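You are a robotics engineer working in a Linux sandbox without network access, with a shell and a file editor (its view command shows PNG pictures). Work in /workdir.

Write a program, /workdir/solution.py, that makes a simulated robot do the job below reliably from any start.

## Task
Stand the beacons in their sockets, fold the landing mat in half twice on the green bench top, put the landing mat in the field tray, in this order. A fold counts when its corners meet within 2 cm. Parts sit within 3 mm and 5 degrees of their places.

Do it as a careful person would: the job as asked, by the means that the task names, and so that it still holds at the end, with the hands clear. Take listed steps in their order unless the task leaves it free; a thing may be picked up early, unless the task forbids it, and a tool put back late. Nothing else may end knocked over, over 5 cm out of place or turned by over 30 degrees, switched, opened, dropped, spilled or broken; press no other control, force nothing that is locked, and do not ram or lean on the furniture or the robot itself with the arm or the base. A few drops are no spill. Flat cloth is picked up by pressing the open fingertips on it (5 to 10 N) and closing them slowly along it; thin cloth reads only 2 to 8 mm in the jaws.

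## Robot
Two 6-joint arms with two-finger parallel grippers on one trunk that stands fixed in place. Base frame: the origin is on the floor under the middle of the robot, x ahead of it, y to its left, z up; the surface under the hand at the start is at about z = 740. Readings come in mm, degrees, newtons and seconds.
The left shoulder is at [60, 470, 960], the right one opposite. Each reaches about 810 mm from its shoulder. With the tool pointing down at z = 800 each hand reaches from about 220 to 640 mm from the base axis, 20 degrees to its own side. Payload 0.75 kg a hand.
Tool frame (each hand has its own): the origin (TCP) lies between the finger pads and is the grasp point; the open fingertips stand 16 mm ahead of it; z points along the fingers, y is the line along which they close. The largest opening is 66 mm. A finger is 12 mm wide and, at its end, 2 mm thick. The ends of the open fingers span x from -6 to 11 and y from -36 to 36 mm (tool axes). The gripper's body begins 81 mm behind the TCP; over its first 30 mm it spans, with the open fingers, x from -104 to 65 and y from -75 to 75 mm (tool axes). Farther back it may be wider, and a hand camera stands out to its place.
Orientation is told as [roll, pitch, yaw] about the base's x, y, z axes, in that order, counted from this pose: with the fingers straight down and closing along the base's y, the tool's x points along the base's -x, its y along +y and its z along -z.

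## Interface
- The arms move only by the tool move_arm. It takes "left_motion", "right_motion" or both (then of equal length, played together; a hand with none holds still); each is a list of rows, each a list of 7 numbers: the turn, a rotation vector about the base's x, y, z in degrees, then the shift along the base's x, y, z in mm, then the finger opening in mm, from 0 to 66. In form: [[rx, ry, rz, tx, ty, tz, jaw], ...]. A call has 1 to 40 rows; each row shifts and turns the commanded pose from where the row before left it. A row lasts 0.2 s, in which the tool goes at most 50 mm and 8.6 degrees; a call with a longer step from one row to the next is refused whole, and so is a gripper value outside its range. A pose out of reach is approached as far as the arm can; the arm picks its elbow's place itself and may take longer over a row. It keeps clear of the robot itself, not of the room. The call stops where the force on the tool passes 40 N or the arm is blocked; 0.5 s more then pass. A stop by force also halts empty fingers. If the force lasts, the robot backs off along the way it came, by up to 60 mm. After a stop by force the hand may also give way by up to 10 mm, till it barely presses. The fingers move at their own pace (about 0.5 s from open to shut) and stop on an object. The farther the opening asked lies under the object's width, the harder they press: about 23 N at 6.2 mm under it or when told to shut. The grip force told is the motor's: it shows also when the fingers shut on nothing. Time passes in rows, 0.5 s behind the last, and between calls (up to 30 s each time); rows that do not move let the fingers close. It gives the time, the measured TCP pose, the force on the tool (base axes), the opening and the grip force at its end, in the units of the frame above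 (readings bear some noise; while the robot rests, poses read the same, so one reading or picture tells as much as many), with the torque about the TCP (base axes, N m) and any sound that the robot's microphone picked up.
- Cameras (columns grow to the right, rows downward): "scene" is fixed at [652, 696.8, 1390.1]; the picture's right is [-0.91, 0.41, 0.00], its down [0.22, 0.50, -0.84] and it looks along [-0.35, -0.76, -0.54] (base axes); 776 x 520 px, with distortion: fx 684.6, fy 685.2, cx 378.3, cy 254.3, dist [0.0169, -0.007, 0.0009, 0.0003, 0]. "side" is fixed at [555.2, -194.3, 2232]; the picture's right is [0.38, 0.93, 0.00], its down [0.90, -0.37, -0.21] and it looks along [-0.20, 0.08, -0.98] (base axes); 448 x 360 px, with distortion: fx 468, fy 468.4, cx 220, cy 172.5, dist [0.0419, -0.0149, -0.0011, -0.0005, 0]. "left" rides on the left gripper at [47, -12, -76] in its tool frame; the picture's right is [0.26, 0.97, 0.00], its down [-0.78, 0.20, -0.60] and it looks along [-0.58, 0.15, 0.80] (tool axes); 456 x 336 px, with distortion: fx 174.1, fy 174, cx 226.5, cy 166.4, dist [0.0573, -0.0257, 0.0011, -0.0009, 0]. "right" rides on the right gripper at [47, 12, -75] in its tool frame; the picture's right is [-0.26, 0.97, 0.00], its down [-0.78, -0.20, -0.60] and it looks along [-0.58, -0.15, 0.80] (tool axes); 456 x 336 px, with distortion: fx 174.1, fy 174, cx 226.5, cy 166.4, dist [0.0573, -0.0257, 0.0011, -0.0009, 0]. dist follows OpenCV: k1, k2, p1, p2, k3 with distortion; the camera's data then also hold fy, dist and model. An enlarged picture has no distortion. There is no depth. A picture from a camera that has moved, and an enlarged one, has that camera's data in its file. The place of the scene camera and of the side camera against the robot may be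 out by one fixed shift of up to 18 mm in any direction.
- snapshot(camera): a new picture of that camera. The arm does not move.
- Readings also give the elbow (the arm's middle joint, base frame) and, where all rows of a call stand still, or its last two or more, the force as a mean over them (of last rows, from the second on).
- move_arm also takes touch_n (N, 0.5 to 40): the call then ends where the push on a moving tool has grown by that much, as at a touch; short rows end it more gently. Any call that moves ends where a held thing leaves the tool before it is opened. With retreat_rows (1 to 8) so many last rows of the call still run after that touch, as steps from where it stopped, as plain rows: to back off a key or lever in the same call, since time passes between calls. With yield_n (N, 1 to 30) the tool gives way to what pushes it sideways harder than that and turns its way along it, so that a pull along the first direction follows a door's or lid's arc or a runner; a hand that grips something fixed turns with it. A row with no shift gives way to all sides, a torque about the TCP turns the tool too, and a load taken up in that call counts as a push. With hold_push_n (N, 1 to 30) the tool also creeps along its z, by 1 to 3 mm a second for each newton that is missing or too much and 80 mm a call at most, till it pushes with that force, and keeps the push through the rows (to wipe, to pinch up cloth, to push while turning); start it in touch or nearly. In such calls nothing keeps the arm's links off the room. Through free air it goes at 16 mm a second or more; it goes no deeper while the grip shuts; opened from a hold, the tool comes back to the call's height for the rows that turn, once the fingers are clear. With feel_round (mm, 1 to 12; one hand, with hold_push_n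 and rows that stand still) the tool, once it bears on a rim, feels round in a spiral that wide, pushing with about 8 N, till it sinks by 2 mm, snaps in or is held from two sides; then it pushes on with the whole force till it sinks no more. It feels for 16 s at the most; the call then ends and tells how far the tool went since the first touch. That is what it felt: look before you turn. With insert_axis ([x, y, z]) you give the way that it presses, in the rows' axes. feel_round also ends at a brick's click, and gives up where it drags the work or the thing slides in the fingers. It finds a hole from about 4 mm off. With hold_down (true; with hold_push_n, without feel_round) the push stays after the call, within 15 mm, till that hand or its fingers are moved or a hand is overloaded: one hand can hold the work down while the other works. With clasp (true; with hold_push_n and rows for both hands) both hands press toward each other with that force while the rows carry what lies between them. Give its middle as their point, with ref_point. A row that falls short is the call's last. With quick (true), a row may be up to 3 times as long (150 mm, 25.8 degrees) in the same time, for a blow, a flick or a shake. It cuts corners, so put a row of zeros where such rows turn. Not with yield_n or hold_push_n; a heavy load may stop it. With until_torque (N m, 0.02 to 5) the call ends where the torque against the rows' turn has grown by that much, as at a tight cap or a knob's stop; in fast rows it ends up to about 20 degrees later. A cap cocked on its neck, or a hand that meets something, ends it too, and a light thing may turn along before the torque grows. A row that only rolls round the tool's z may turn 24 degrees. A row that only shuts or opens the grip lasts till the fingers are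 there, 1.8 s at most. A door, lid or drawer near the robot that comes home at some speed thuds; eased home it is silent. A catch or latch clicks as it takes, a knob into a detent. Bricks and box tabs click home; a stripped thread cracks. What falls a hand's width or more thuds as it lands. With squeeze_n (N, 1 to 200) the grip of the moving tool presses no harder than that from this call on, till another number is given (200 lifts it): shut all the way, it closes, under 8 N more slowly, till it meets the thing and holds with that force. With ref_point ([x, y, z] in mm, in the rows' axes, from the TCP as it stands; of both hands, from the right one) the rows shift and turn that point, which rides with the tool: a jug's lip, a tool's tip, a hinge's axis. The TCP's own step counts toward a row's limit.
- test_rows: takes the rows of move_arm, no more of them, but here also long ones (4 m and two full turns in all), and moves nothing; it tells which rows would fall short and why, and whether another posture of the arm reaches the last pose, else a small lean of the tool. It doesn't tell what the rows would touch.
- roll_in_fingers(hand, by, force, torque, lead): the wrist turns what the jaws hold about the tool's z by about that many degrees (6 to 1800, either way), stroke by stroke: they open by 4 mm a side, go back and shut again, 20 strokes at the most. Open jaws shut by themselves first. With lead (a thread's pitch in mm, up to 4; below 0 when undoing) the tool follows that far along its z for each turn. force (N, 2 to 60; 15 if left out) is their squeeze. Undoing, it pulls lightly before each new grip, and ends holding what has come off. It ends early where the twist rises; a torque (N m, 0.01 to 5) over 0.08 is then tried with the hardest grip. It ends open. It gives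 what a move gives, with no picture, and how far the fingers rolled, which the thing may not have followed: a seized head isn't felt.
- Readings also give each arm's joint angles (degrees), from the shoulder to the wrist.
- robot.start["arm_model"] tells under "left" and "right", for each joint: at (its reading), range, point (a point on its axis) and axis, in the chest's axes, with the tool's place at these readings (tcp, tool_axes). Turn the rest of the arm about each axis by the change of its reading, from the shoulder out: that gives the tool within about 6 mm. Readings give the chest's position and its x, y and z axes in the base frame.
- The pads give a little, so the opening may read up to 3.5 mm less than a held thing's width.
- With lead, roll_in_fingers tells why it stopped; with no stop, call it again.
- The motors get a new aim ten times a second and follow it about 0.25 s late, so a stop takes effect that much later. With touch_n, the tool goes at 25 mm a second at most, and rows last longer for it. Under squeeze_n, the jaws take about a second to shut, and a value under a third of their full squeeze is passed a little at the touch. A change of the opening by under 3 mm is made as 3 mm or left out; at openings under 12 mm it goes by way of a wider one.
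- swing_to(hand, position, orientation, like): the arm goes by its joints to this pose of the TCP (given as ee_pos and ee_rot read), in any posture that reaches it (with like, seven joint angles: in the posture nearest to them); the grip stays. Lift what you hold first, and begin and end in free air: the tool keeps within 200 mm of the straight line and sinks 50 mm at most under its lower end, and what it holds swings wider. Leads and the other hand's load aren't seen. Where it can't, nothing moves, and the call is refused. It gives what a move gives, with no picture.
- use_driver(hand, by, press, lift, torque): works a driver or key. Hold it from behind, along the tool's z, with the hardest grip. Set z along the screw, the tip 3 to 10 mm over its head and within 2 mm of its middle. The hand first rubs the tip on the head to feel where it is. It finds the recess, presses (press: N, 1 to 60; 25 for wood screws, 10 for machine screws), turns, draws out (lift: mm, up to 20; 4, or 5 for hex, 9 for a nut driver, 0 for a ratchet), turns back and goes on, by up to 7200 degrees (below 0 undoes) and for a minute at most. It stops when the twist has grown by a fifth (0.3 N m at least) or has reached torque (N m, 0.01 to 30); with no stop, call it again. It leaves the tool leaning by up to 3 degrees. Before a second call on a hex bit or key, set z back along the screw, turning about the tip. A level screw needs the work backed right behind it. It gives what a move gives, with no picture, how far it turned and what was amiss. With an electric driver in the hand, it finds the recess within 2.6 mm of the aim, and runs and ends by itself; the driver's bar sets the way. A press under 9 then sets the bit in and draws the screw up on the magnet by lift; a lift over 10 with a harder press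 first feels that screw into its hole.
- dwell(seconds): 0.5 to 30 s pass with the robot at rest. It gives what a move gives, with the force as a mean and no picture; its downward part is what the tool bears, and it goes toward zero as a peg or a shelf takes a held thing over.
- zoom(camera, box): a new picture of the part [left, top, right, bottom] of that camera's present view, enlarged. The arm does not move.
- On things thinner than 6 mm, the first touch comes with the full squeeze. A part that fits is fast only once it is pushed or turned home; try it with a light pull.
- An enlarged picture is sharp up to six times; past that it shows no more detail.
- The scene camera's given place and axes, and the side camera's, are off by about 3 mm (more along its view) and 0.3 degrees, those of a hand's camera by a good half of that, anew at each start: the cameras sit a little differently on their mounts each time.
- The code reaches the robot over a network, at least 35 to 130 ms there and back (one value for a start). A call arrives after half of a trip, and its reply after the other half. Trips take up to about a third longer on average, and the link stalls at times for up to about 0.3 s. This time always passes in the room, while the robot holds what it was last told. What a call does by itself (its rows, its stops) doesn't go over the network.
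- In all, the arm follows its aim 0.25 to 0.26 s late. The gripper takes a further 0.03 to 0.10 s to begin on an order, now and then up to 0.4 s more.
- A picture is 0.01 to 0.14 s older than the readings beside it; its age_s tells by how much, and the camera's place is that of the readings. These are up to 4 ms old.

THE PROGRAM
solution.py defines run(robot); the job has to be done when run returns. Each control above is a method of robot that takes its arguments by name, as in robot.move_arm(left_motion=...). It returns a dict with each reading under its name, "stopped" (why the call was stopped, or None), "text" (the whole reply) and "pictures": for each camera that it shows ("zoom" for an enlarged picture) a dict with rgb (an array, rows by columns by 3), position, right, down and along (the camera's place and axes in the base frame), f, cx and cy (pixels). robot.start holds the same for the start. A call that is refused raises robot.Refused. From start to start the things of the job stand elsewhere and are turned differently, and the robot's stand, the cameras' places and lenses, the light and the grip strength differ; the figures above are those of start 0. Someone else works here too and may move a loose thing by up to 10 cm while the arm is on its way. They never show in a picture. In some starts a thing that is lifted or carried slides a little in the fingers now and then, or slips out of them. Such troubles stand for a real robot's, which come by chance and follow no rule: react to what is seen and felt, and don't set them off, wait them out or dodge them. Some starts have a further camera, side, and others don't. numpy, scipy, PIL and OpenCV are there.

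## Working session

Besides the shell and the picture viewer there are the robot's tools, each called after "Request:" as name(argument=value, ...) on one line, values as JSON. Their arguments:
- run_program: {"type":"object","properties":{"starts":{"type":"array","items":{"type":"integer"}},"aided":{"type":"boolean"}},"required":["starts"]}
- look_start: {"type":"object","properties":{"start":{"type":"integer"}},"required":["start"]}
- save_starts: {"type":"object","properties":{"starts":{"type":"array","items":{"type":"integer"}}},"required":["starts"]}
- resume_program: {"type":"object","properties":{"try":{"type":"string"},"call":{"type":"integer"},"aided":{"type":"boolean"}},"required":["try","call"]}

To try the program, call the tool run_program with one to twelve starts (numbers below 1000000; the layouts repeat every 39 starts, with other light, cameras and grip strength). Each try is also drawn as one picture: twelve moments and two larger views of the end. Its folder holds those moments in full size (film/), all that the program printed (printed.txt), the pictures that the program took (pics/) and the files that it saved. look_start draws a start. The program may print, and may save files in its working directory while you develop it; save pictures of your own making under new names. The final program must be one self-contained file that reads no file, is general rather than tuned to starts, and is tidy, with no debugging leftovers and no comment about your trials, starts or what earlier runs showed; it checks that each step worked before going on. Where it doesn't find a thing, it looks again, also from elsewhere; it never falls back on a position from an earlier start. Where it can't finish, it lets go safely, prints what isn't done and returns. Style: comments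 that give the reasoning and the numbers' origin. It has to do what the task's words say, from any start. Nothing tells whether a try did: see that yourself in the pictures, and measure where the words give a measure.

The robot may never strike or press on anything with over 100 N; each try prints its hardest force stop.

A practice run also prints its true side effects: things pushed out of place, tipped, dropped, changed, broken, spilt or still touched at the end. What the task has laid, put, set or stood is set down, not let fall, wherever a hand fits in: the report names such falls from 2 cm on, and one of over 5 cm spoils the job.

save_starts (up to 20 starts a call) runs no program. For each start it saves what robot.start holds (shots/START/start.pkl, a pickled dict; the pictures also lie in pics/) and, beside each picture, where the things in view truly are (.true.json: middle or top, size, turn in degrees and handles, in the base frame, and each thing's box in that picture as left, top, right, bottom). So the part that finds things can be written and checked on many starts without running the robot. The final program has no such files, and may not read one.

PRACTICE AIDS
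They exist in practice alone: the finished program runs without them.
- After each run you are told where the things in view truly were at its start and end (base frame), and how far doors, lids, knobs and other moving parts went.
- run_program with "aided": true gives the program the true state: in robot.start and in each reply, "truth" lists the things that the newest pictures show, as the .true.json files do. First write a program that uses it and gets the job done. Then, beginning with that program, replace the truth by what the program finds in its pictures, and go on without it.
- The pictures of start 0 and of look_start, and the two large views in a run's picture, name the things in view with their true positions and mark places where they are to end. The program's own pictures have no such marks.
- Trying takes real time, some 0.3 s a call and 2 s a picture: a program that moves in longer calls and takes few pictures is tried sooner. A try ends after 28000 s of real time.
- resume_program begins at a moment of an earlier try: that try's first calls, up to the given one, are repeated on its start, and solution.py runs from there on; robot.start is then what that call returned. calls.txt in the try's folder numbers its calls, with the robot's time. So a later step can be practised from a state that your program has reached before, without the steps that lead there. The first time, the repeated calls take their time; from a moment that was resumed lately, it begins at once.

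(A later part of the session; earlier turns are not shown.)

View /workdir/view/a.png

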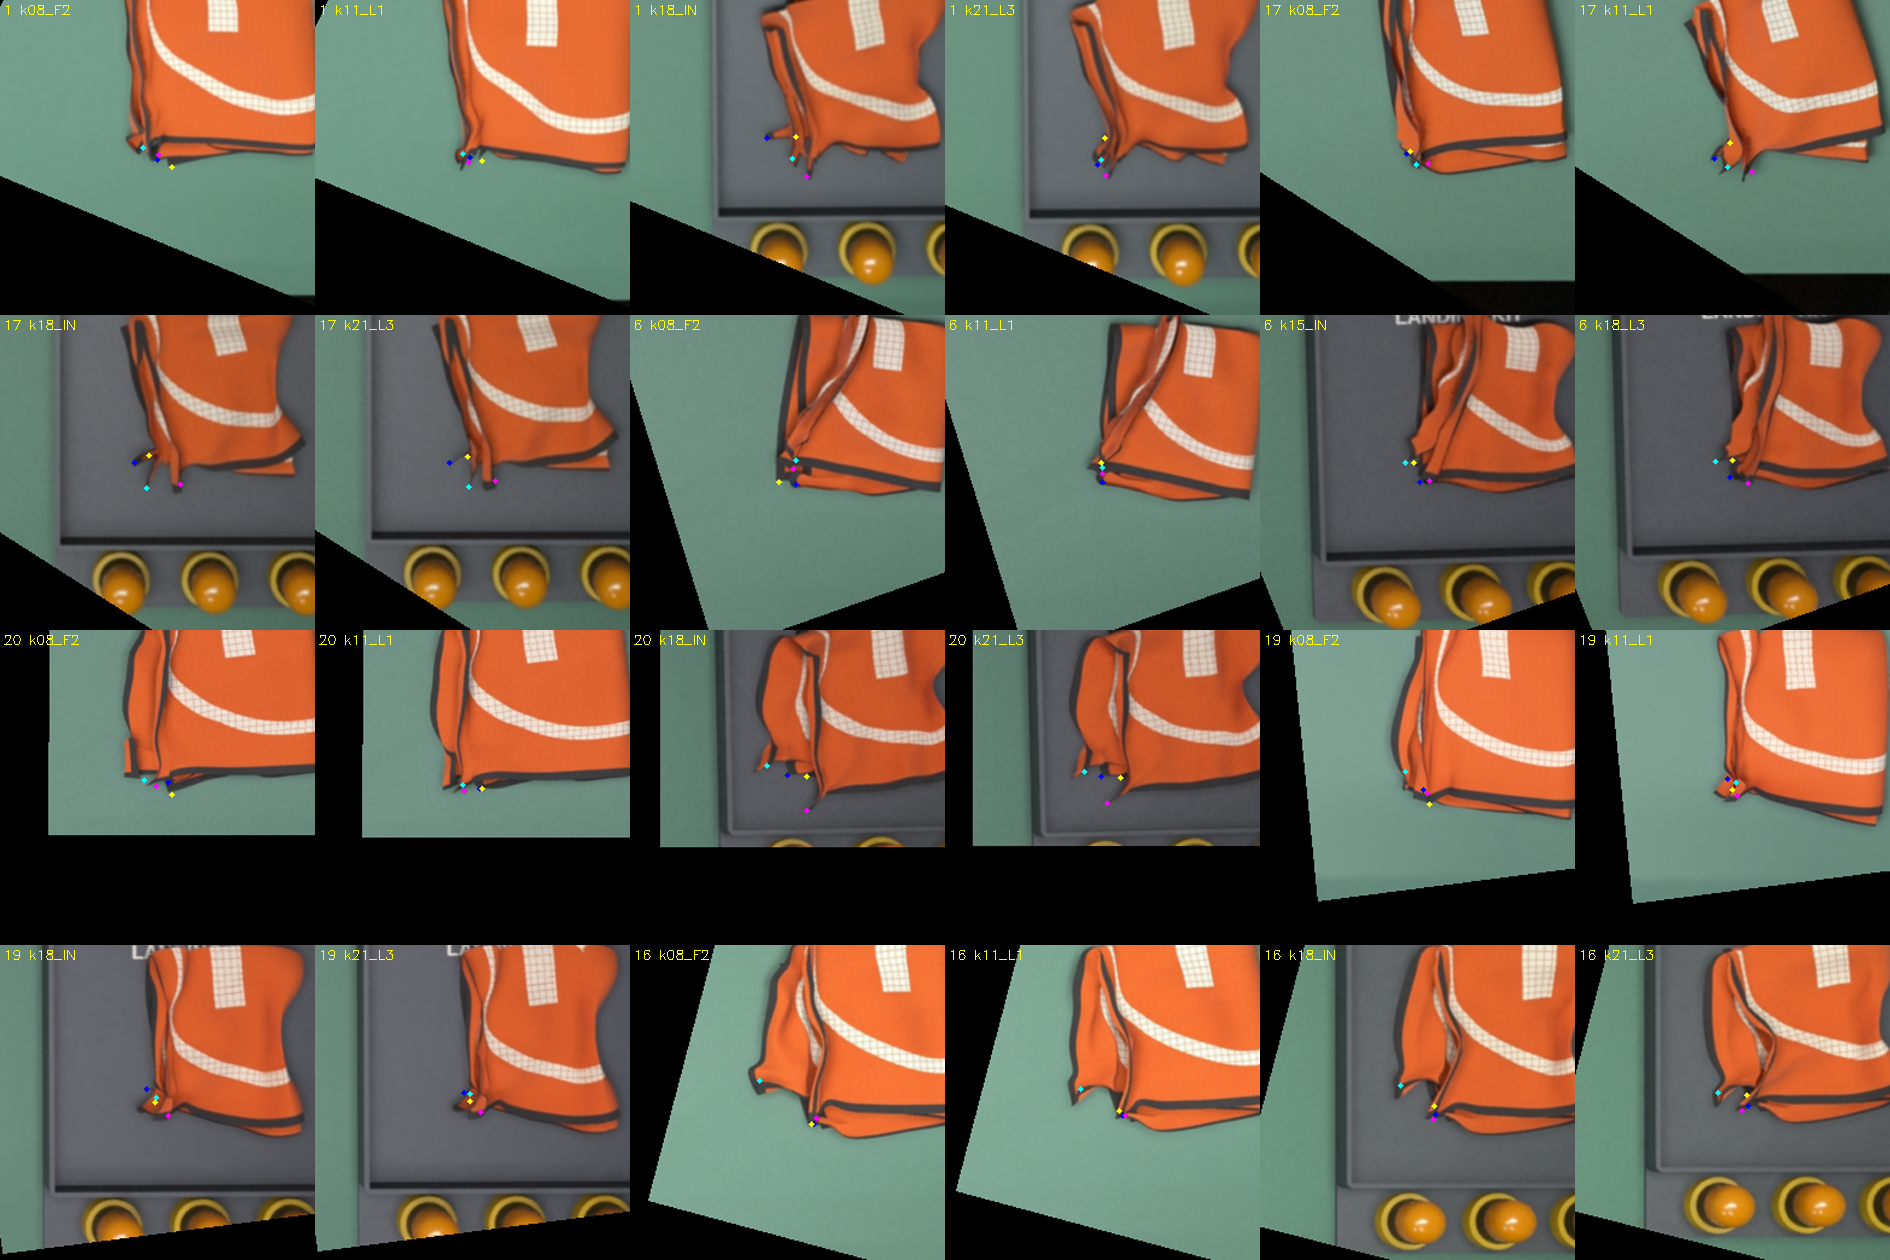

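```bash
cd /workdir && cat src/50_pinch.py
```

```text
# ---------------------------------------------------------------- taking hold of cloth

PINCH_JAWS = 46.0      # narrower pinches only push the cloth together; wider ones crease more of it
OUTSIDE = 4.0          # the outer finger stands on the bench, this far off the edge
INSET = 13.0           # from a corner along its edge: the whole 12 mm finger stays on the cloth
CLOTH = 0.3            # held cloth reads 0.6 mm or more, empty jaws read 0
PUSH = 8.0             # the task's 5 to 10 N
INNER_BEARS = 0.17     # N m: the push on a fingertip 23 mm off the middle gives 0.2 and more


class Hold(NamedTuple):
    """A pinch across an edge of the cloth, `inset` from a corner's tip (0: no corner is near).
    The hand looks along the edge, and comes down with its outer finger lower by `tilt`."""
    tip: np.ndarray
    along: np.ndarray
    inward: np.ndarray
    inset: float = INSET
    lean: float = 0.0
    jaws: float = PINCH_JAWS
    tilt: float = 3.5
    floor: float = BENCH
    on_edge: bool = True
    outside: float = OUTSIDE

    @property
    def edge(self):
        return self.tip + self.inset * self.along

    @property
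    def bite(self):
        """The length of cloth that the pinch takes up."""
        return self.jaws - self.outside

    @property
    def axis(self):
        """Turning about this lowers the inner finger."""
        return at_height(left_of(self.inward), 0)

    def pose(self, height=0.0, more_tilt=0.0):
        middle = self.edge + self.on_edge * (self.jaws / 2 - self.outside) * self.inward
        R = turn(-(self.tilt + more_tilt) * self.axis) @ tool_axes(heading_of(self.along), self.lean)
        behind = 0.01 * max(self.lean, 0) * max(height - 12, 0)      # a leaning hand's camera looks far ahead
        return tips_at(at_height(middle - behind * self.along, self.floor + height), R)

    def closing_rows(self):
        """Cloth that is pushed together faster than it can buckle only packs up flat. So the first
        36 mm go in the gripper's smallest steps, with a pause after each."""
        slow = np.repeat(np.maximum(self.jaws - 3 * np.arange(1, 13), 14), 2)
        return [(np.zeros(3), np.zeros(3), jaw) for jaw in (*slow, *np.linspace(slow[-1], 0, 4)[1:], 0, 0, 0)]

    def within_reach(self, side):
        """The same pinch with the least lean that lets the arm get there."""
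        return min((self._replace(lean=lean) for lean in range(-40, 46, 5)),
                   key=lambda hold: abs(hold.lean) + 20 * max(0, 18 - reach_to_spare(side, hold.pose())))


def corner_near(view, guess, outward, radius):
    """The point of the mat's outline near `guess` that lies farthest `outward`; None if the
    picture doesn't show one with bench round it."""
    plan = Plan([view], guess - 150, guess + 150)
    outline = Mat(plan).outline
    if outline is None or not (norm(outline - guess) < radius).any():
        return None
    near = outline[norm(outline - guess) < radius]
    tip = near[(near @ outward).argmax()].astype(float)
    save_plan('corner', plan, [outline], [guess, tip]); say('  corner d%d' % DEV['n'], rnd(tip), 'was', rnd(guess))  #DEV
    seen = plan.at(morph(plan.known, cv2.MORPH_ERODE, 3), [tip])[0] > 0.5
    return tip if seen and norm(tip - guess) < radius - 3 else None


def edge_near(view, hold):
    """The hold, shifted so that its outer finger just misses the outermost layer."""
    plan = Plan([view], hold.edge - 110, hold.edge + 110)
    outline = Mat(plan).outline
    if outline is None or not hold.on_edge:
        return hold
    save_plan('edge', plan, [outline], [hold.edge])  #DEV
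    across, along = (outline - hold.edge) @ hold.inward, (outline - hold.edge) @ hold.along
    near = (np.abs(along) < 9) & (np.abs(across) < 25) & (plan.at(morph(plan.known, cv2.MORPH_ERODE, 3), outline) > 0.5)
    if near.sum() < 8:
        return hold
    say('  edge d%d off %.1f' % (DEV['n'], np.percentile(across[near], 20)))  #DEV
    return hold._replace(tip=hold.tip + np.percentile(across[near], 20) * hold.inward)


class Pincher:
    """Pinches edges of the mat with one hand or with both at once."""

    def __init__(self, rig, room):
        self.rig, self.room = rig, room

    def pinch(self, holds, level=True):
        rig = self.rig
        holds = self.come_down(holds)
        self.level(holds) if level else self.press(holds, 3.0)
        if DEV.get('down'): brief(rig, 'DOWN', list(holds)[0])  #DEV
        rig.play({side: hold.closing_rows() for side, hold in holds.items()},
                 hold_push_n=PUSH if level else 3.0, insert_axis=DOWN)
        if DEV.get('down'): brief(rig, 'SHUT %.1f' % rig.opening(list(holds)[0]), list(holds)[0])  #DEV
        self.room.forget_mat()
        return holds

    def take(self, holds, level=True):
        """Pinch and ease off the bench. Returns the holds, with the insets as they came out."""
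        rig, taken = self.rig, {}
        for attempt in range(3):
            wanted = self.pinch({side: hold for side, hold in holds.items() if side not in taken}, level or attempt > 0)
            insets = {side: (rig.tips(side)[:2] - hold.tip) @ hold.along for side, hold in wanted.items()}
            weak = [side for side in wanted if rig.readings[side + "_finger_force"] < 12]
            if weak:      # the gripper stopped at the first touch
                rig.play({side: [(np.zeros(3), np.zeros(3), jaw) for jaw in (3.5, 0.0)] for side in weak})
            rig.rise(wanted, 20, 12.0)
            say('PINCH', [(s, rig.opening(s), rig.readings[s + '_finger_force'], rnd(insets[s]), rnd(rig.tips(s))) for s in wanted])  #DEV
            taken.update({side: hold._replace(inset=insets[side]) for side, hold in wanted.items()
                          if rig.opening(side) > CLOTH})
            if len(taken) == len(holds):
                return taken
            holds = {**holds, **wanted}
        raise Trouble("the mat could not be pinched")

    def come_down(self, holds):
        """Close in on the edges by the hands' own pictures. The hands only sink and untilt, since
        the joints' friction shifts a hand whenever it reverses."""
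        rig, room = self.rig, self.room
        rig.rise(holds, 70)
        rig.go({side: hold.pose(80, 2) for side, hold in holds.items()}, step=48.0,
               jaws={side: hold.jaws for side, hold in holds.items()}, squeeze_n=20)
        for side, hold in holds.items():
            view = rig.hand_view(side, room.marks)[0]
            tip = corner_near(view, hold.tip, -np.sign(hold.inset) * hold.along - hold.inward, 60) if hold.inset else None
            holds[side] = edge_near(view, hold) if tip is None else hold._replace(tip=tip)
        rig.go({side: hold.pose(45, 2) for side, hold in holds.items()})
        holds = {side: edge_near(rig.hand_view(side, room.marks)[0], hold) for side, hold in holds.items()}
        for height, tilt in ((28, 1.5), (20, 1.0), (15, 0.5), (12, 0.0)):
            rig.go({side: hold.pose(height, tilt) for side, hold in holds.items()})
        if any(norm(rig.pose(side).p - hold.pose(12).p) > 25 for side, hold in holds.items()):
            raise Trouble("a hand did not get to the mat")
        return holds

    def press(self, sides, push=PUSH):
        """The soft arm needs some 25 mm of creep to cross the gap and build up the push."""
        rig = self.rig
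        for _ in range(3):
            if not rig.hold_still(sides, 13, hold_push_n=push, hold_down=True, insert_axis=DOWN):
                break

    def level(self, holds):
        """A pinch needs both fingertips down, which takes the closing line level within a degree;
        the readings don't tell it that well. So each hand lands on its outer finger and rolls
        until the torque shows that the inner one bears."""
        rig = self.rig
        self.press(holds)
        rolls, rolled = dict.fromkeys(holds, 0.7), dict.fromkeys(holds, 0)
        for _ in range(18):
            rig.play({side: [(rolls[side] * hold.axis, np.zeros(3), hold.jaws)] + [(np.zeros(3), np.zeros(3), hold.jaws)] * 2
                      for side, hold in holds.items()}, hold_push_n=PUSH, hold_down=True, insert_axis=DOWN)
            for side, hold in holds.items():
                bears = np.array(rig.readings[side + "_torque"]) @ hold.axis < -INNER_BEARS
                DEV.setdefault('T' + side, []).append((rnd(np.degrees(np.arcsin(rig.pose(side).R[:, 2] @ at_height(hold.inward, 0))), 1), rnd(100 * np.array(rig.readings[side + "_torque"]) @ hold.axis)))  #DEV
                if rolls[side] < 0:
                    rolls[side] = 0.7
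                elif rolls[side] and bears:      # at the very first step it may have borne all along
                    rolls[side] = 0.0 if rolled[side] else -3.5
                rolled[side] += 1
            if not any(rolls.values()):
                break
        for side in holds:      # the touch also tells the hand's true height
            say('  LEVEL', side, 'z', rnd(rig.tips(side)[2] - BENCH, 1), 'off', rnd((rig.tips(side)[:2] - holds[side].edge) @ holds[side].inward - holds[side].on_edge * (holds[side].jaws / 2 - holds[side].outside), 1), DEV.pop('T' + side))  #DEV
            rig.error[side] = rig.error[side].shifted((holds[side].floor - rig.tips(side)[2]) * UP)
```

```bash
cd /workdir && cat src/60_fold.py
```

```text
# ---------------------------------------------------------------- steps 2 and 3: the mat

OPEN_EDGE = 318.0      # x of the strip's open edge: a hand that leans there clears the robot's stand
MIDLINE = 68.0         # y of the strip's middle: both hands reach its right end
DRAWN = -180.0         # y to which the left hand can draw that end
# The upper layer becomes the inner one of the second fold. It has the shorter way round there, and
# gains some 20 mm at the free end, so its corners are laid this far (along, across) from the lower ones.
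SHORT_BY = {"left": (15.0, -5.0), "right": (-3.0, 0.0)}
UNCURL = 6.0           # let go, the corners of the second fold uncurl by about this much
FIRST_JAWS = {"left": 56.0, "right": 48.0}      # the left corner lies flatter and needs more to buckle
SPINE_JAWS = 44.0      # deep enough for the inner loop of the second crease


def arc(half, *angles):
    """Points (distance to go, height) of a held edge that turns about a crease `half` away from
    its goal. 14 mm of slack keep the lower layer from being dragged."""
    return [(half - (half - 14) * way(angle)[0], (half - 14) * way(angle)[1]) for angle in angles]


class Folding:
    """Spreads the mat, folds it twice and takes it to the tray. The mat lies rumpled, with a
    corner turned over, so it is first hung up by its near edge and laid down flat."""

    def __init__(self, rig, room):
        self.rig, self.room = rig, room
        self.pincher = Pincher(rig, room)
        self.lengthwise = way(90)      # from the second crease to the corners

    def look(self, low=(150, -300), high=(800, 600)):
        self.rig.park()
        for region in ((low, high), ((150, -800), (900, 600))):
            mat = self.room.look_at_mat(*region)
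            if mat.outline is not None:
                return mat
        raise Trouble("the mat was not found")

    def move(self, poses, **options):
        """Carry the mat through a list of poses of the hands."""
        self.rig.follow({side: [pose[side] for pose in poses] for side in poses[0]}, again=2, **options)
        self.check(poses[0])

    def check(self, sides):
        if any(self.rig.opening(side) < CLOTH for side in sides):
            raise Trouble("the mat slipped out of the fingers")

    def put_down(self):
        """Lay down whatever still hangs in the fingers. Drawn toward the robot on its way down, it
        comes to lie stretched out behind the hand."""
        rig, tray = self.rig, self.room.tray
        holding = [side for side in SIDES if CLOTH < rig.opening(side) < 10]
        paths = {}
        for side in holding:
            x, y, z = rig.tips(side)
            ends = [(300 + z - BENCH, y, z), (300, y, BENCH + 15)] if z > BENCH + 170 else [(x, y, z), (x, y, BENCH + 15)]
            paths[side] = [reaching(side, np.array(end) + 20 * UP * tray.covers(end, 10), rig.pose(side).R) for end in ends]
        if paths:
            rig.follow(paths, step=25.0)
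        rig.set_jaws(dict.fromkeys(SIDES, 22))
        rig.rise(SIDES, 90, 20.0)

    def keep_at(self, step):
        """A pinch may come up empty, and the mat may slip: lay it down and start the step anew."""
        for _ in range(2):
            try:
                return step()
            except Trouble as trouble:
                print("Trying again:", trouble)
                say('TROUBLE', trouble)  #DEV
                self.put_down()
        return step()

    # ---- spreading

    @staticmethod
    def near_holds(mat):
        corners = sorted(sorted(mat.corners(), key=lambda c: c.tip[0])[:2], key=lambda c: -c.tip[1])
        return {side: Hold(c.tip, way(heading_of(c.inward) - 45 * OUTWARD[side]),
                           way(heading_of(c.inward) + 45 * OUTWARD[side]), jaws=FIRST_JAWS[side]).within_reach(side)
                for side, c in zip(SIDES, corners)}

    def slide(self, side, point, by):
        """Draw the mat over the bench by a fingertip pressed on it."""
        rig = self.rig
        point, by = at_height(point, BENCH + 1), at_height(by, 0)
        farthest = max(point, point + by, key=lambda p: norm(p - SHOULDER[side]))
        pose = tips_at(point, reaching(side, farthest, tool_axes(heading_of(point + by / 2 - SHOULDER[side]))).R)
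        rig.go({side: pose.shifted(100 * UP)}, step=48.0, jaws={side: 14})
        rig.hand_view(side, self.room.marks)
        for height in (45, 16):
            rig.go({side: pose.shifted(height * UP)})
        rig.hold_still([side], 10, hold_push_n=4, insert_axis=DOWN)
        start = rig.pose(side)
        rig.go({side: start.shifted(by)}, step=10.0, hold_push_n=4, insert_axis=DOWN)
        self.room.forget_mat()
        say('SLIDE', rnd(point), rnd(by), 'went', rnd(rig.pose(side).p - start.p), 'z', rnd(rig.tips(side)[2] - BENCH, 1))  #DEV
        rig.rise([side], 80, 30.0)

    def draw_clear(self, mat, holds, lack):
        """Draw the mat away from the robot's stand by its far side; pushing would crease it."""
        far = sorted(sorted(mat.corners(), key=lambda c: c.tip[0])[2:], key=lambda c: -c.tip[1])
        point = far[0].tip + 85 * unit(far[1].tip - far[0].tip) + 26 * unit(holds["left"].tip - far[0].tip)
        pull = unit(sum(max(lack[side], 0) * unit(point - holds[side].tip) for side in SIDES))
        self.slide("left", point, pull * (max(lack.values()) + 22) / max(pull[0], 0.3))

    def take_near_edge(self):
        for _ in range(4):
            mat = self.look()
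            holds = self.near_holds(mat)
            if gap_between(*(hold.pose() for hold in holds.values())) < 10:
                raise Trouble("the mat's near corners lie too close together")
            lack = {side: 9 - stand_clearance(hold.pose()) for side, hold in holds.items()}
            if max(lack.values()) <= 0:
                return self.pincher.take(holds)
            self.draw_clear(mat, holds, lack)
        raise Trouble("the mat lies too close to the robot")

    @staticmethod
    def abreast(span, y, x, height):
        """Both hands side by side, `span` apart, as they hold the mat's full width."""
        return {side: reaching(side, np.array([x, y + out * span / 2, BENCH + height]), tool_axes(-90 * out))
                for side, out in OUTWARD.items()}

    def carry(self, span, y, points, step):
        self.move([self.abreast(span, y, *point) for point in points], step=step)

    def spread(self, span):
        """Hang the mat up, far out, and draw it toward the robot so that it lands edge first and
        its own weight irons the far edge. Then hang it up near the robot, and brush that edge over
        the bench the other way, since a corner that curls forward would be tucked under."""
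        rig = self.rig
        self.move([{side: rig.pose(side).shifted([30, 0, 130]) for side in SIDES}], step=30.0)
        self.move([self.abreast(span - 20, 60, 420, 290), self.abreast(span - 10, 10, 490, 365),
                   self.abreast(span, 10, 590, 355)], step=30.0)
        rig.hold_still(SIDES, 5)
        self.carry(span, 10, ((487, 275), (390, 210), (290, 125)), 25.0)
        self.move([self.abreast(span, 10, 255, 240), self.abreast(span, 0, 235, 345),
                   self.abreast(span, MIDLINE, 228, 340)], step=20.0)
        self.carry(span, MIDLINE, ((520, 268),), 25.0)
        dev_state(rig, 'BRUSH')  #DEV
        self.carry(span, MIDLINE, ((520, 345), (300, 350), (228, 340)), 30.0)
        rig.hold_still(SIDES, 7)

    # ---- folding

    def fold_once(self):
        """The hanging mat is laid down away from the robot, half of it, and the held edge is then
        brought back onto the other one. This way round the pinches' pleats point forward and
        stay as they are when they are let go."""
        rig = self.rig
        holds = self.take_near_edge()
        span = MAT - sum(hold.inset for hold in holds.values()) - 3
        self.spread(span)
        self.carry(span, MIDLINE, ((331, 260), (428, 195), (505, 135), (OPEN_EDGE + 249, 118)), 25.0)
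        dev_state(rig, 'HALF', (230, -150), (420, 280))  #DEV
        targets = {side: np.array([OPEN_EDGE, MIDLINE + out * (MAT / 2 - 5)]) for side, out in OUTWARD.items()}
        tabs = {side: hold.inset + SHORT_BY[side][0] for side, hold in holds.items()}
        half = (MAT - holds["left"].bite) / 2

        def over(back, height):
            edge = targets["left"] - targets["right"]
            along, extra = unit(edge), max(0.0, norm(edge) - sum(tabs.values()) - span - 3) / 2
            points = {side: targets[side] - out * (tabs[side] + extra) * along - (back + SHORT_BY[side][1]) * left_of(along)
                      for side, out in OUTWARD.items()}
            return {side: reaching(side, at_height(points[side], BENCH + height), tool_axes(heading_of(-out * along)))
                    for side, out in OUTWARD.items()}

        # The lower corners creep as the fold rolls over, so they are looked at until the last moment.
        for points, radius in ((arc(half, 100, 80), 115), (arc(half, 50), 45),
                               ([(40, 58)], 22), ([(22, 32)], 22), ([(15, 18)], 16)):
            self.move([over(*point) for point in points], step=22.0)
            for side, out in OUTWARD.items():
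                tip = corner_near(rig.hand_view(side)[0], targets[side], np.array([-1.0, out]), radius)
                targets[side] = targets[side] if tip is None else tip
                say('AIM', side, tip is not None, rnd(targets[side]), 'nearest true', rnd(own()[3 if out > 0 else 2, :2] - targets[side]), 'upper', rnd(own()[0 if out > 0 else 1] - [*rig.tips(side)[:2], 0]))  #DEV
        self.move([over(3, 10)])
        rig.settle(over(2, 8), within=2.5, degrees=2, tries=2)
        dev_state(rig, 'BEFORE', hands=SIDES)  #DEV
        rig.set_jaws(dict.fromkeys(SIDES, 12))
        rig.rise(SIDES, 90, 20.0)

    @staticmethod
    def end_holds(pair, crease, lengthwise):
        """The strip is only 155 mm wide, so the hands stand one behind the other on its end and lean
        apart, by as little as leaves room between them. The widest bite takes both layers."""
        across = -left_of(lengthwise)

        def leaning(left, right):
            return {"left": Hold(pair, across, lengthwise, 24.0, left, WIDE - 1, outside=2.0),
                    "right": Hold(crease, across, lengthwise, -INSET, right, WIDE - 1, outside=2.0)}

        def margin(holds):
            poses = {side: hold.pose() for side, hold in holds.items()}
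            return min(gap_between(*poses.values()) - 6, stand_clearance(poses["left"]),
                       *(reach_to_spare(*item) for item in poses.items()), 14)

        leans = sorted(itertools.product(range(16, 41, 4), range(4, -25, -4)), key=lambda pair: norm(np.array(pair)))
        holds = max((leaning(*pair) for pair in leans), key=margin)
        say('F2 holds', rnd([h.edge for h in holds.values()]), [h.lean for h in holds.values()], 'gap', rnd(gap_between(holds["left"].pose(), holds["right"].pose())), 'spare', rnd([reach_to_spare(s, holds[s].pose()) for s in SIDES]), 'stand', rnd(stand_clearance(holds['left'].pose())))  #DEV
        if margin(holds) < -20:
            raise Trouble("the folded mat's end lies out of the hands' reach")
        return holds

    def fold_again(self):
        """The right hand cannot reach the strip's left end, so the strip is first drawn to the right."""
        rig = self.rig
        corners = sorted((c.tip for c in self.look((200, -260), (600, 340)).corners()), key=lambda p: p[1])
        (pair, crease), (target, other) = (sorted(end, key=lambda p: p[0]) for end in (corners[:2], corners[2:]))
        self.lengthwise = lengthwise = unit(target + other - pair - crease)
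        slant = heading_of(other - target)
        holds = self.end_holds(pair, crease, lengthwise)
        rig.go({side: hold.pose(130).shifted([0, 110 * OUTWARD[side], 0]) for side, hold in holds.items()}, step=48.0)
        DEV['down'] = True  #DEV
        holds = self.pincher.take(holds)
        DEV['down'] = False; dev_state(rig, 'LIFT', hands=SIDES)  #DEV
        hold, grip = holds["left"], rig.tips("left")[:2]
        apart = 0.985 * (rig.tips("right")[:2] - grip)

        def both(point, height):
            return {side: reaching(side, at_height(point + apart * (side == "right"), BENCH + height),
                                   tool_axes(heading_of(hold.along), holds[side].lean), sideways=True) for side in SIDES}

        drawn = grip + (DRAWN - grip[1]) / lengthwise[1] * lengthwise
        self.move([both((grip + drawn) / 2, 60), both(drawn, 145)], step=20.0)
        dev_state(rig, 'DRAWN', (230, -240), (560, 140), SIDES)  #DEV
        target = target + ((drawn - target) @ lengthwise + 235) * lengthwise
        outward = lengthwise - hold.along
        seen = (corner_near(rig.fixed_view(name, box(target - 110, target + 110)), target, outward, 75) for name in rig.fixed)
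        target, radius = next(((tip, 30) for tip in seen if tip is not None), (target, 60))
        say('AIM2 fixed', radius, rnd(target), 'true', rnd(own()[[0, 3], :2] - target))  #DEV
        apart = norm(apart) * way(heading_of(hold.along) + np.clip(wrap(slant - heading_of(hold.along)), -8, 8))

        def over(back, height):
            return both(target + (hold.inset - 3) * hold.along - back * lengthwise, height)

        for points in (arc((MAT - 8 - hold.bite) / 2, 105, 80, 50), [(42, 58)], [(26, 32)]):
            self.move([over(*point) for point in points], step=22.0)
            tip = corner_near(rig.hand_view("left")[0], target, outward, radius)
            target, radius = (target, radius) if tip is None else (tip, 20)
            say('AIM2', tip is not None, rnd(target), 'true', rnd(np.c_[own()[[0, 3], :2] - target, own()[[0, 3], 2]]), 'held', rnd(own()[[1, 2]] - (rig.tips('left') - [0, 0, 740])))  #DEV
        self.move([over(UNCURL + 3, 17)], step=18.0)
        rig.settle(over(UNCURL, 12), within=2.5, degrees=2, tries=2)
        self.check(SIDES)
        dev_state(rig, 'BEFORE2', hands=['left']); say('  rel B', rnd(own() - [*target, 0]), 'tips', rnd([rig.tips(s) - [*target, 740] for s in SIDES])); DEV['B'] = target  #DEV
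        rig.set_jaws(dict.fromkeys(SIDES, 14))
        rig.go({side: rig.pose(side).shifted(-42 * unit(rig.pose(side).R[:, 2] * [0, 1, 1])) for side in SIDES}, step=15.0)
        rig.rise(SIDES, 90, 20.0)
        rig.go({side: rig.pose(side).shifted([0, 120 * OUTWARD[side], 40]) for side in SIDES}, step=48.0)

    def line_up(self, packet, depth, to):
        """Cloth gives most to shear, so the corners fan out sideways far more than lengthways. The
        fingers close across them, as one would point the tip of a brush."""
        rig, tray = self.rig, self.room.tray
        out = unit(self.lengthwise + left_of(self.lengthwise))
        reach = packet.outline @ out
        sideways = packet.outline[reach > reach.max() - depth - 9] @ left_of(out)
        middle = (reach.max() - depth) * out + (sideways.min() + sideways.max()) / 2 * left_of(out)
        hold = Hold(middle, -out, left_of(out), 0.0, jaws=min(np.ptp(sideways) + 18, WIDE - 1), tilt=2.5,
                    floor=TRAY_FLOOR if tray.covers(middle) else BENCH, on_edge=False).within_reach("right")
        rel = lambda: rnd(np.c_[(own()[:, :2] - middle) @ np.array([out, left_of(out)]).T, own()[:, 2]])  #DEV
        say('LINE', depth, to, 'jaws %.0f' % hold.jaws, 'lean', hold.lean, 'uv', rel())  #DEV
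        self.pincher.level(self.pincher.come_down({"right": hold}))
        dev_state(rig, 'LDOWN', hands=['right']); say('  L down', rel(), 'tips', rnd((rig.tips('right')[:2] - middle) @ np.array([out, left_of(out)]).T))  #DEV
        rows = [(np.zeros(3), np.zeros(3), jaw) for jaw in (*np.arange(hold.jaws - 5, to + 3, -5), to, to, to, to)]
        if hold.floor > BENCH:      # a fingertip that presses on the tray drags it along
            rig.hold_still(["right"], 5, hold_push_n=4, insert_axis=DOWN)
            rig.play({"right": [(np.zeros(3), 7 * UP, hold.jaws)]})
            rig.play({"right": rows})
        else:
            rig.play({"right": rows}, hold_push_n=4, insert_axis=DOWN)
        dev_state(rig, 'LSHUT', hands=['right']); say('  L shut', rel())  #DEV
        self.room.forget_mat()
        if hold.floor == BENCH:
            rig.play({"right": [(np.zeros(3), 7 * UP, to)]})
        rig.set_jaws({"right": 20})
        rig.rise(["right"], 80, 20.0)
        rig.hand_view('right'); say('  L up', rel())  #DEV

    # ---- into the tray

    def stow(self):
        """Taken deep by its last crease, the packet is bound like a book: it trails over the bench
        and the tray's rim with its layers in place."""
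        rig, room, lengthwise = self.rig, self.room, self.lengthwise
        packet = self.look((200, -620), (600, 220))
        room.look_at_tray()
        tray = room.tray
        near, far = sorted(sorted((c.tip for c in packet.corners()), key=lambda p: p @ lengthwise)[:2], key=lambda p: p[0])
        square = heading_of(lengthwise) - 90
        along = way(square + np.clip(wrap(heading_of(far - near) - square), -10, 10))
        middle = (near + far) / 2
        middle = middle + (packet.middle - middle) @ along * along
        hold = Hold(middle, along, left_of(along), 0.0, jaws=SPINE_JAWS, tilt=1.0, outside=3.0,
                    floor=TRAY_FLOOR if tray.covers(middle) else BENCH).within_reach("right")
        DEV['down'] = True  #DEV
        self.pincher.take({"right": hold}, level=False)
        DEV['down'] = False; dev_state(rig, 'TAKEN', hands=['right']); report('S0=')  #DEV
        grip, axes = rig.tips("right")[:2], np.array([tray.ahead, left_of(tray.ahead)])
        start, end = axes @ (grip - tray.middle), -50.0      # 110 mm trail behind, and up to 55 unfold ahead
        lane, trailer, poses = np.clip(start[0], -5, 22), grip + 110 * hold.inward, []
        for left in np.linspace(start[1], end, 24)[1:]:
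            point = tray.middle + np.array([np.interp(left, (130, max(start[1], 131)), (lane, start[0])), left]) @ axes
            trailer = point + 110 * unit(trailer - point)
            height = np.interp(left, (end, 20, 160, 250), (26, 62, 66, 24))      # the arm sags by 15 mm
            poses.append({"right": reaching("right", at_height(point, BENCH + height), tool_axes(heading_of(trailer - point) - 90))})
        k = int((np.linspace(start[1], end, 24)[1:] > 200).sum())  #DEV
        if k: self.move(poses[:k], step=20.0); dev_state(rig, 'RIM'); report('S1='); poses = poses[k:]  #DEV
        self.move(poses, step=20.0)
        rig.settle({"right": poses[-1]["right"].shifted(-10 * UP)}, within=3, degrees=2)
        dev_state(rig, 'THERE'); report('S2=')  #DEV
        rig.set_jaws({"right": 22})
        rig.rise(["right"], 90, 20.0)
```

```bash
cd /workdir && cat src/70_main.py && cat dev/e32.py && cat build.py
```

```text
# ---------------------------------------------------------------- the job

class Job:
    """The steps in their order, each followed by a look at whether it worked."""

    def __init__(self, robot):
        self.rig = Rig(robot)
        self.room = Room(self.rig)
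        self.beacons, self.folding = Beacons(self.rig, self.room), Folding(self.rig, self.room)

    def stand_beacons(self):
        self.room.survey()
        if 'truth' in self.rig.robot.start: self.room.look_at_tray(); set_frame(self.room, self.room.look_at_mat())  #DEV
        self.beacons.run()

    def expect(self, least, most):
        """The mat, if the share of its full size that it covers is as expected."""
        mat = self.folding.look()
        if not least < mat.area / MAT**2 < most:
            raise Trouble("the mat covers %.2f of its full size" % (mat.area / MAT**2))
        return mat

    def fold_once(self):
        self.folding.keep_at(self.folding.fold_once)
        self.expect(0.3, 0.6)      # a half, less the pleats

    def fold_again(self):
        self.folding.keep_at(self.folding.fold_again)
        self.expect(0.1, 0.33)

    def in_tray(self):
        mat = self.folding.look((200, -750), (650, 220))
        self.room.look_at_tray()
        tray = self.room.tray
        cloth = np.argwhere(mat.mask & mat.plan.masks[ORANGE])[:, ::-1] + mat.plan.low - tray.middle
        return (np.abs(cloth @ np.array([tray.ahead, left_of(tray.ahead)]).T) < TRAY_INSIDE / 2).all(1).mean() > 0.97

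    def stow(self):
        for _ in range(2):
            self.folding.keep_at(self.folding.stow)
            if self.in_tray():
                return
        raise Trouble("the mat does not lie inside the tray")

    def give_up(self):
        if self.room.tray:
            if self.rig.opening("right") < WIDE - 12 and self.rig.readings["right_finger_force"] > 8 and self.rig.opening("right") > 20:
                self.beacons.press_down(30)
                self.beacons.let_go()
            self.folding.put_down()
        self.rig.park()


def run(robot):
    job = Job(robot)
    steps = [("standing the beacons", job.stand_beacons), ("the first fold", job.fold_once),
             ("the second fold", job.fold_again), ("putting the mat in the tray", job.stow),
             ("seeing that the beacons still stand", job.beacons.run)]
    for number, (_, step) in enumerate(steps):
        try:
            step()
        except (Trouble, robot.Refused) as trouble:
            print("Stopped, because", trouble)
            print("Not done:", "; ".join(name for name, _ in steps[number:]))
            job.give_up()
            return
    print("Done: the beacons stand, and the folded mat lies in the tray.")
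STARTS = [1, 17, 3, 6, 7, 20, 11, 14, 16, 19, 24, 33]
def run(robot):
    try: job(robot)
    except Trouble as t: say('GAVE UP', t); print('GAVE UP', t)
def job(robot):
    n = STARTS.index(which(robot)); DEV['quiet'] = True
    a = (3, 12)[n % 2]
    say('VAR', a)
    j = Job(robot); rig, room, f = j.rig, j.room, j.folding
    j.stand_beacons(); say('BEACONS done', rig.readings['clock'])
    j.fold_once(); t = own(); dev_state(rig, 'F1', (270, -140), (510, 270))
    say('FOLD1 err', rnd(t[0] - t[3]), rnd(t[1] - t[2]), 'open', opened())
    j.fold_again()
    packet = f.look((200, -260), (580, 200)); c = packet.middle; dev_state(rig, 'F2', c - 120, c + 120); report('F2='); say('  rel B', rnd(own() - [*DEV['B'], 0]))
    if spread(own()) > 90: return
    f.line_up(packet, 17, a); packet = f.look((200, -260), (580, 200)); dev_state(rig, 'L1', c - 120, c + 120); report('L1=')
    if n % 4 < 2:
        f.line_up(packet, 17, 3); rig.park(); dev_state(rig, 'L2', c - 120, c + 120); report('L2=')
    j.stow(); c = room.tray.middle
    dev_state(rig, 'IN', c - 140, c + 140); report('IN=')
    f.line_up(f.look(c - 150, c + 150), 20, a); rig.park(); dev_state(rig, 'L3', c - 140, c + 140); report('L3=')
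    j.beacons.run()
#!/usr/bin/env python3
"""build.py [final] [extra files]: joins src/ into solution.py"""
import sys, glob, re
final = 'final' in sys.argv
extra = [a for a in sys.argv[1:] if a.endswith('.py')]
out = ''
for f in sorted(glob.glob('/workdir/src/*.py')):
    if final and '_dev' in f: continue
    out += open(f).read()
for f in extra: out += '\n\n' + open(f).read()
if final: out = ''.join(l for l in out.splitlines(True) if '#DEV' not in l)
dest = '/workdir/dev/lib.py' if 'lib' in sys.argv else '/workdir/solution.py'
open(dest, 'w').write(out); compile(out, dest, 'exec'); print(dest, len(out.splitlines()), 'lines')
```

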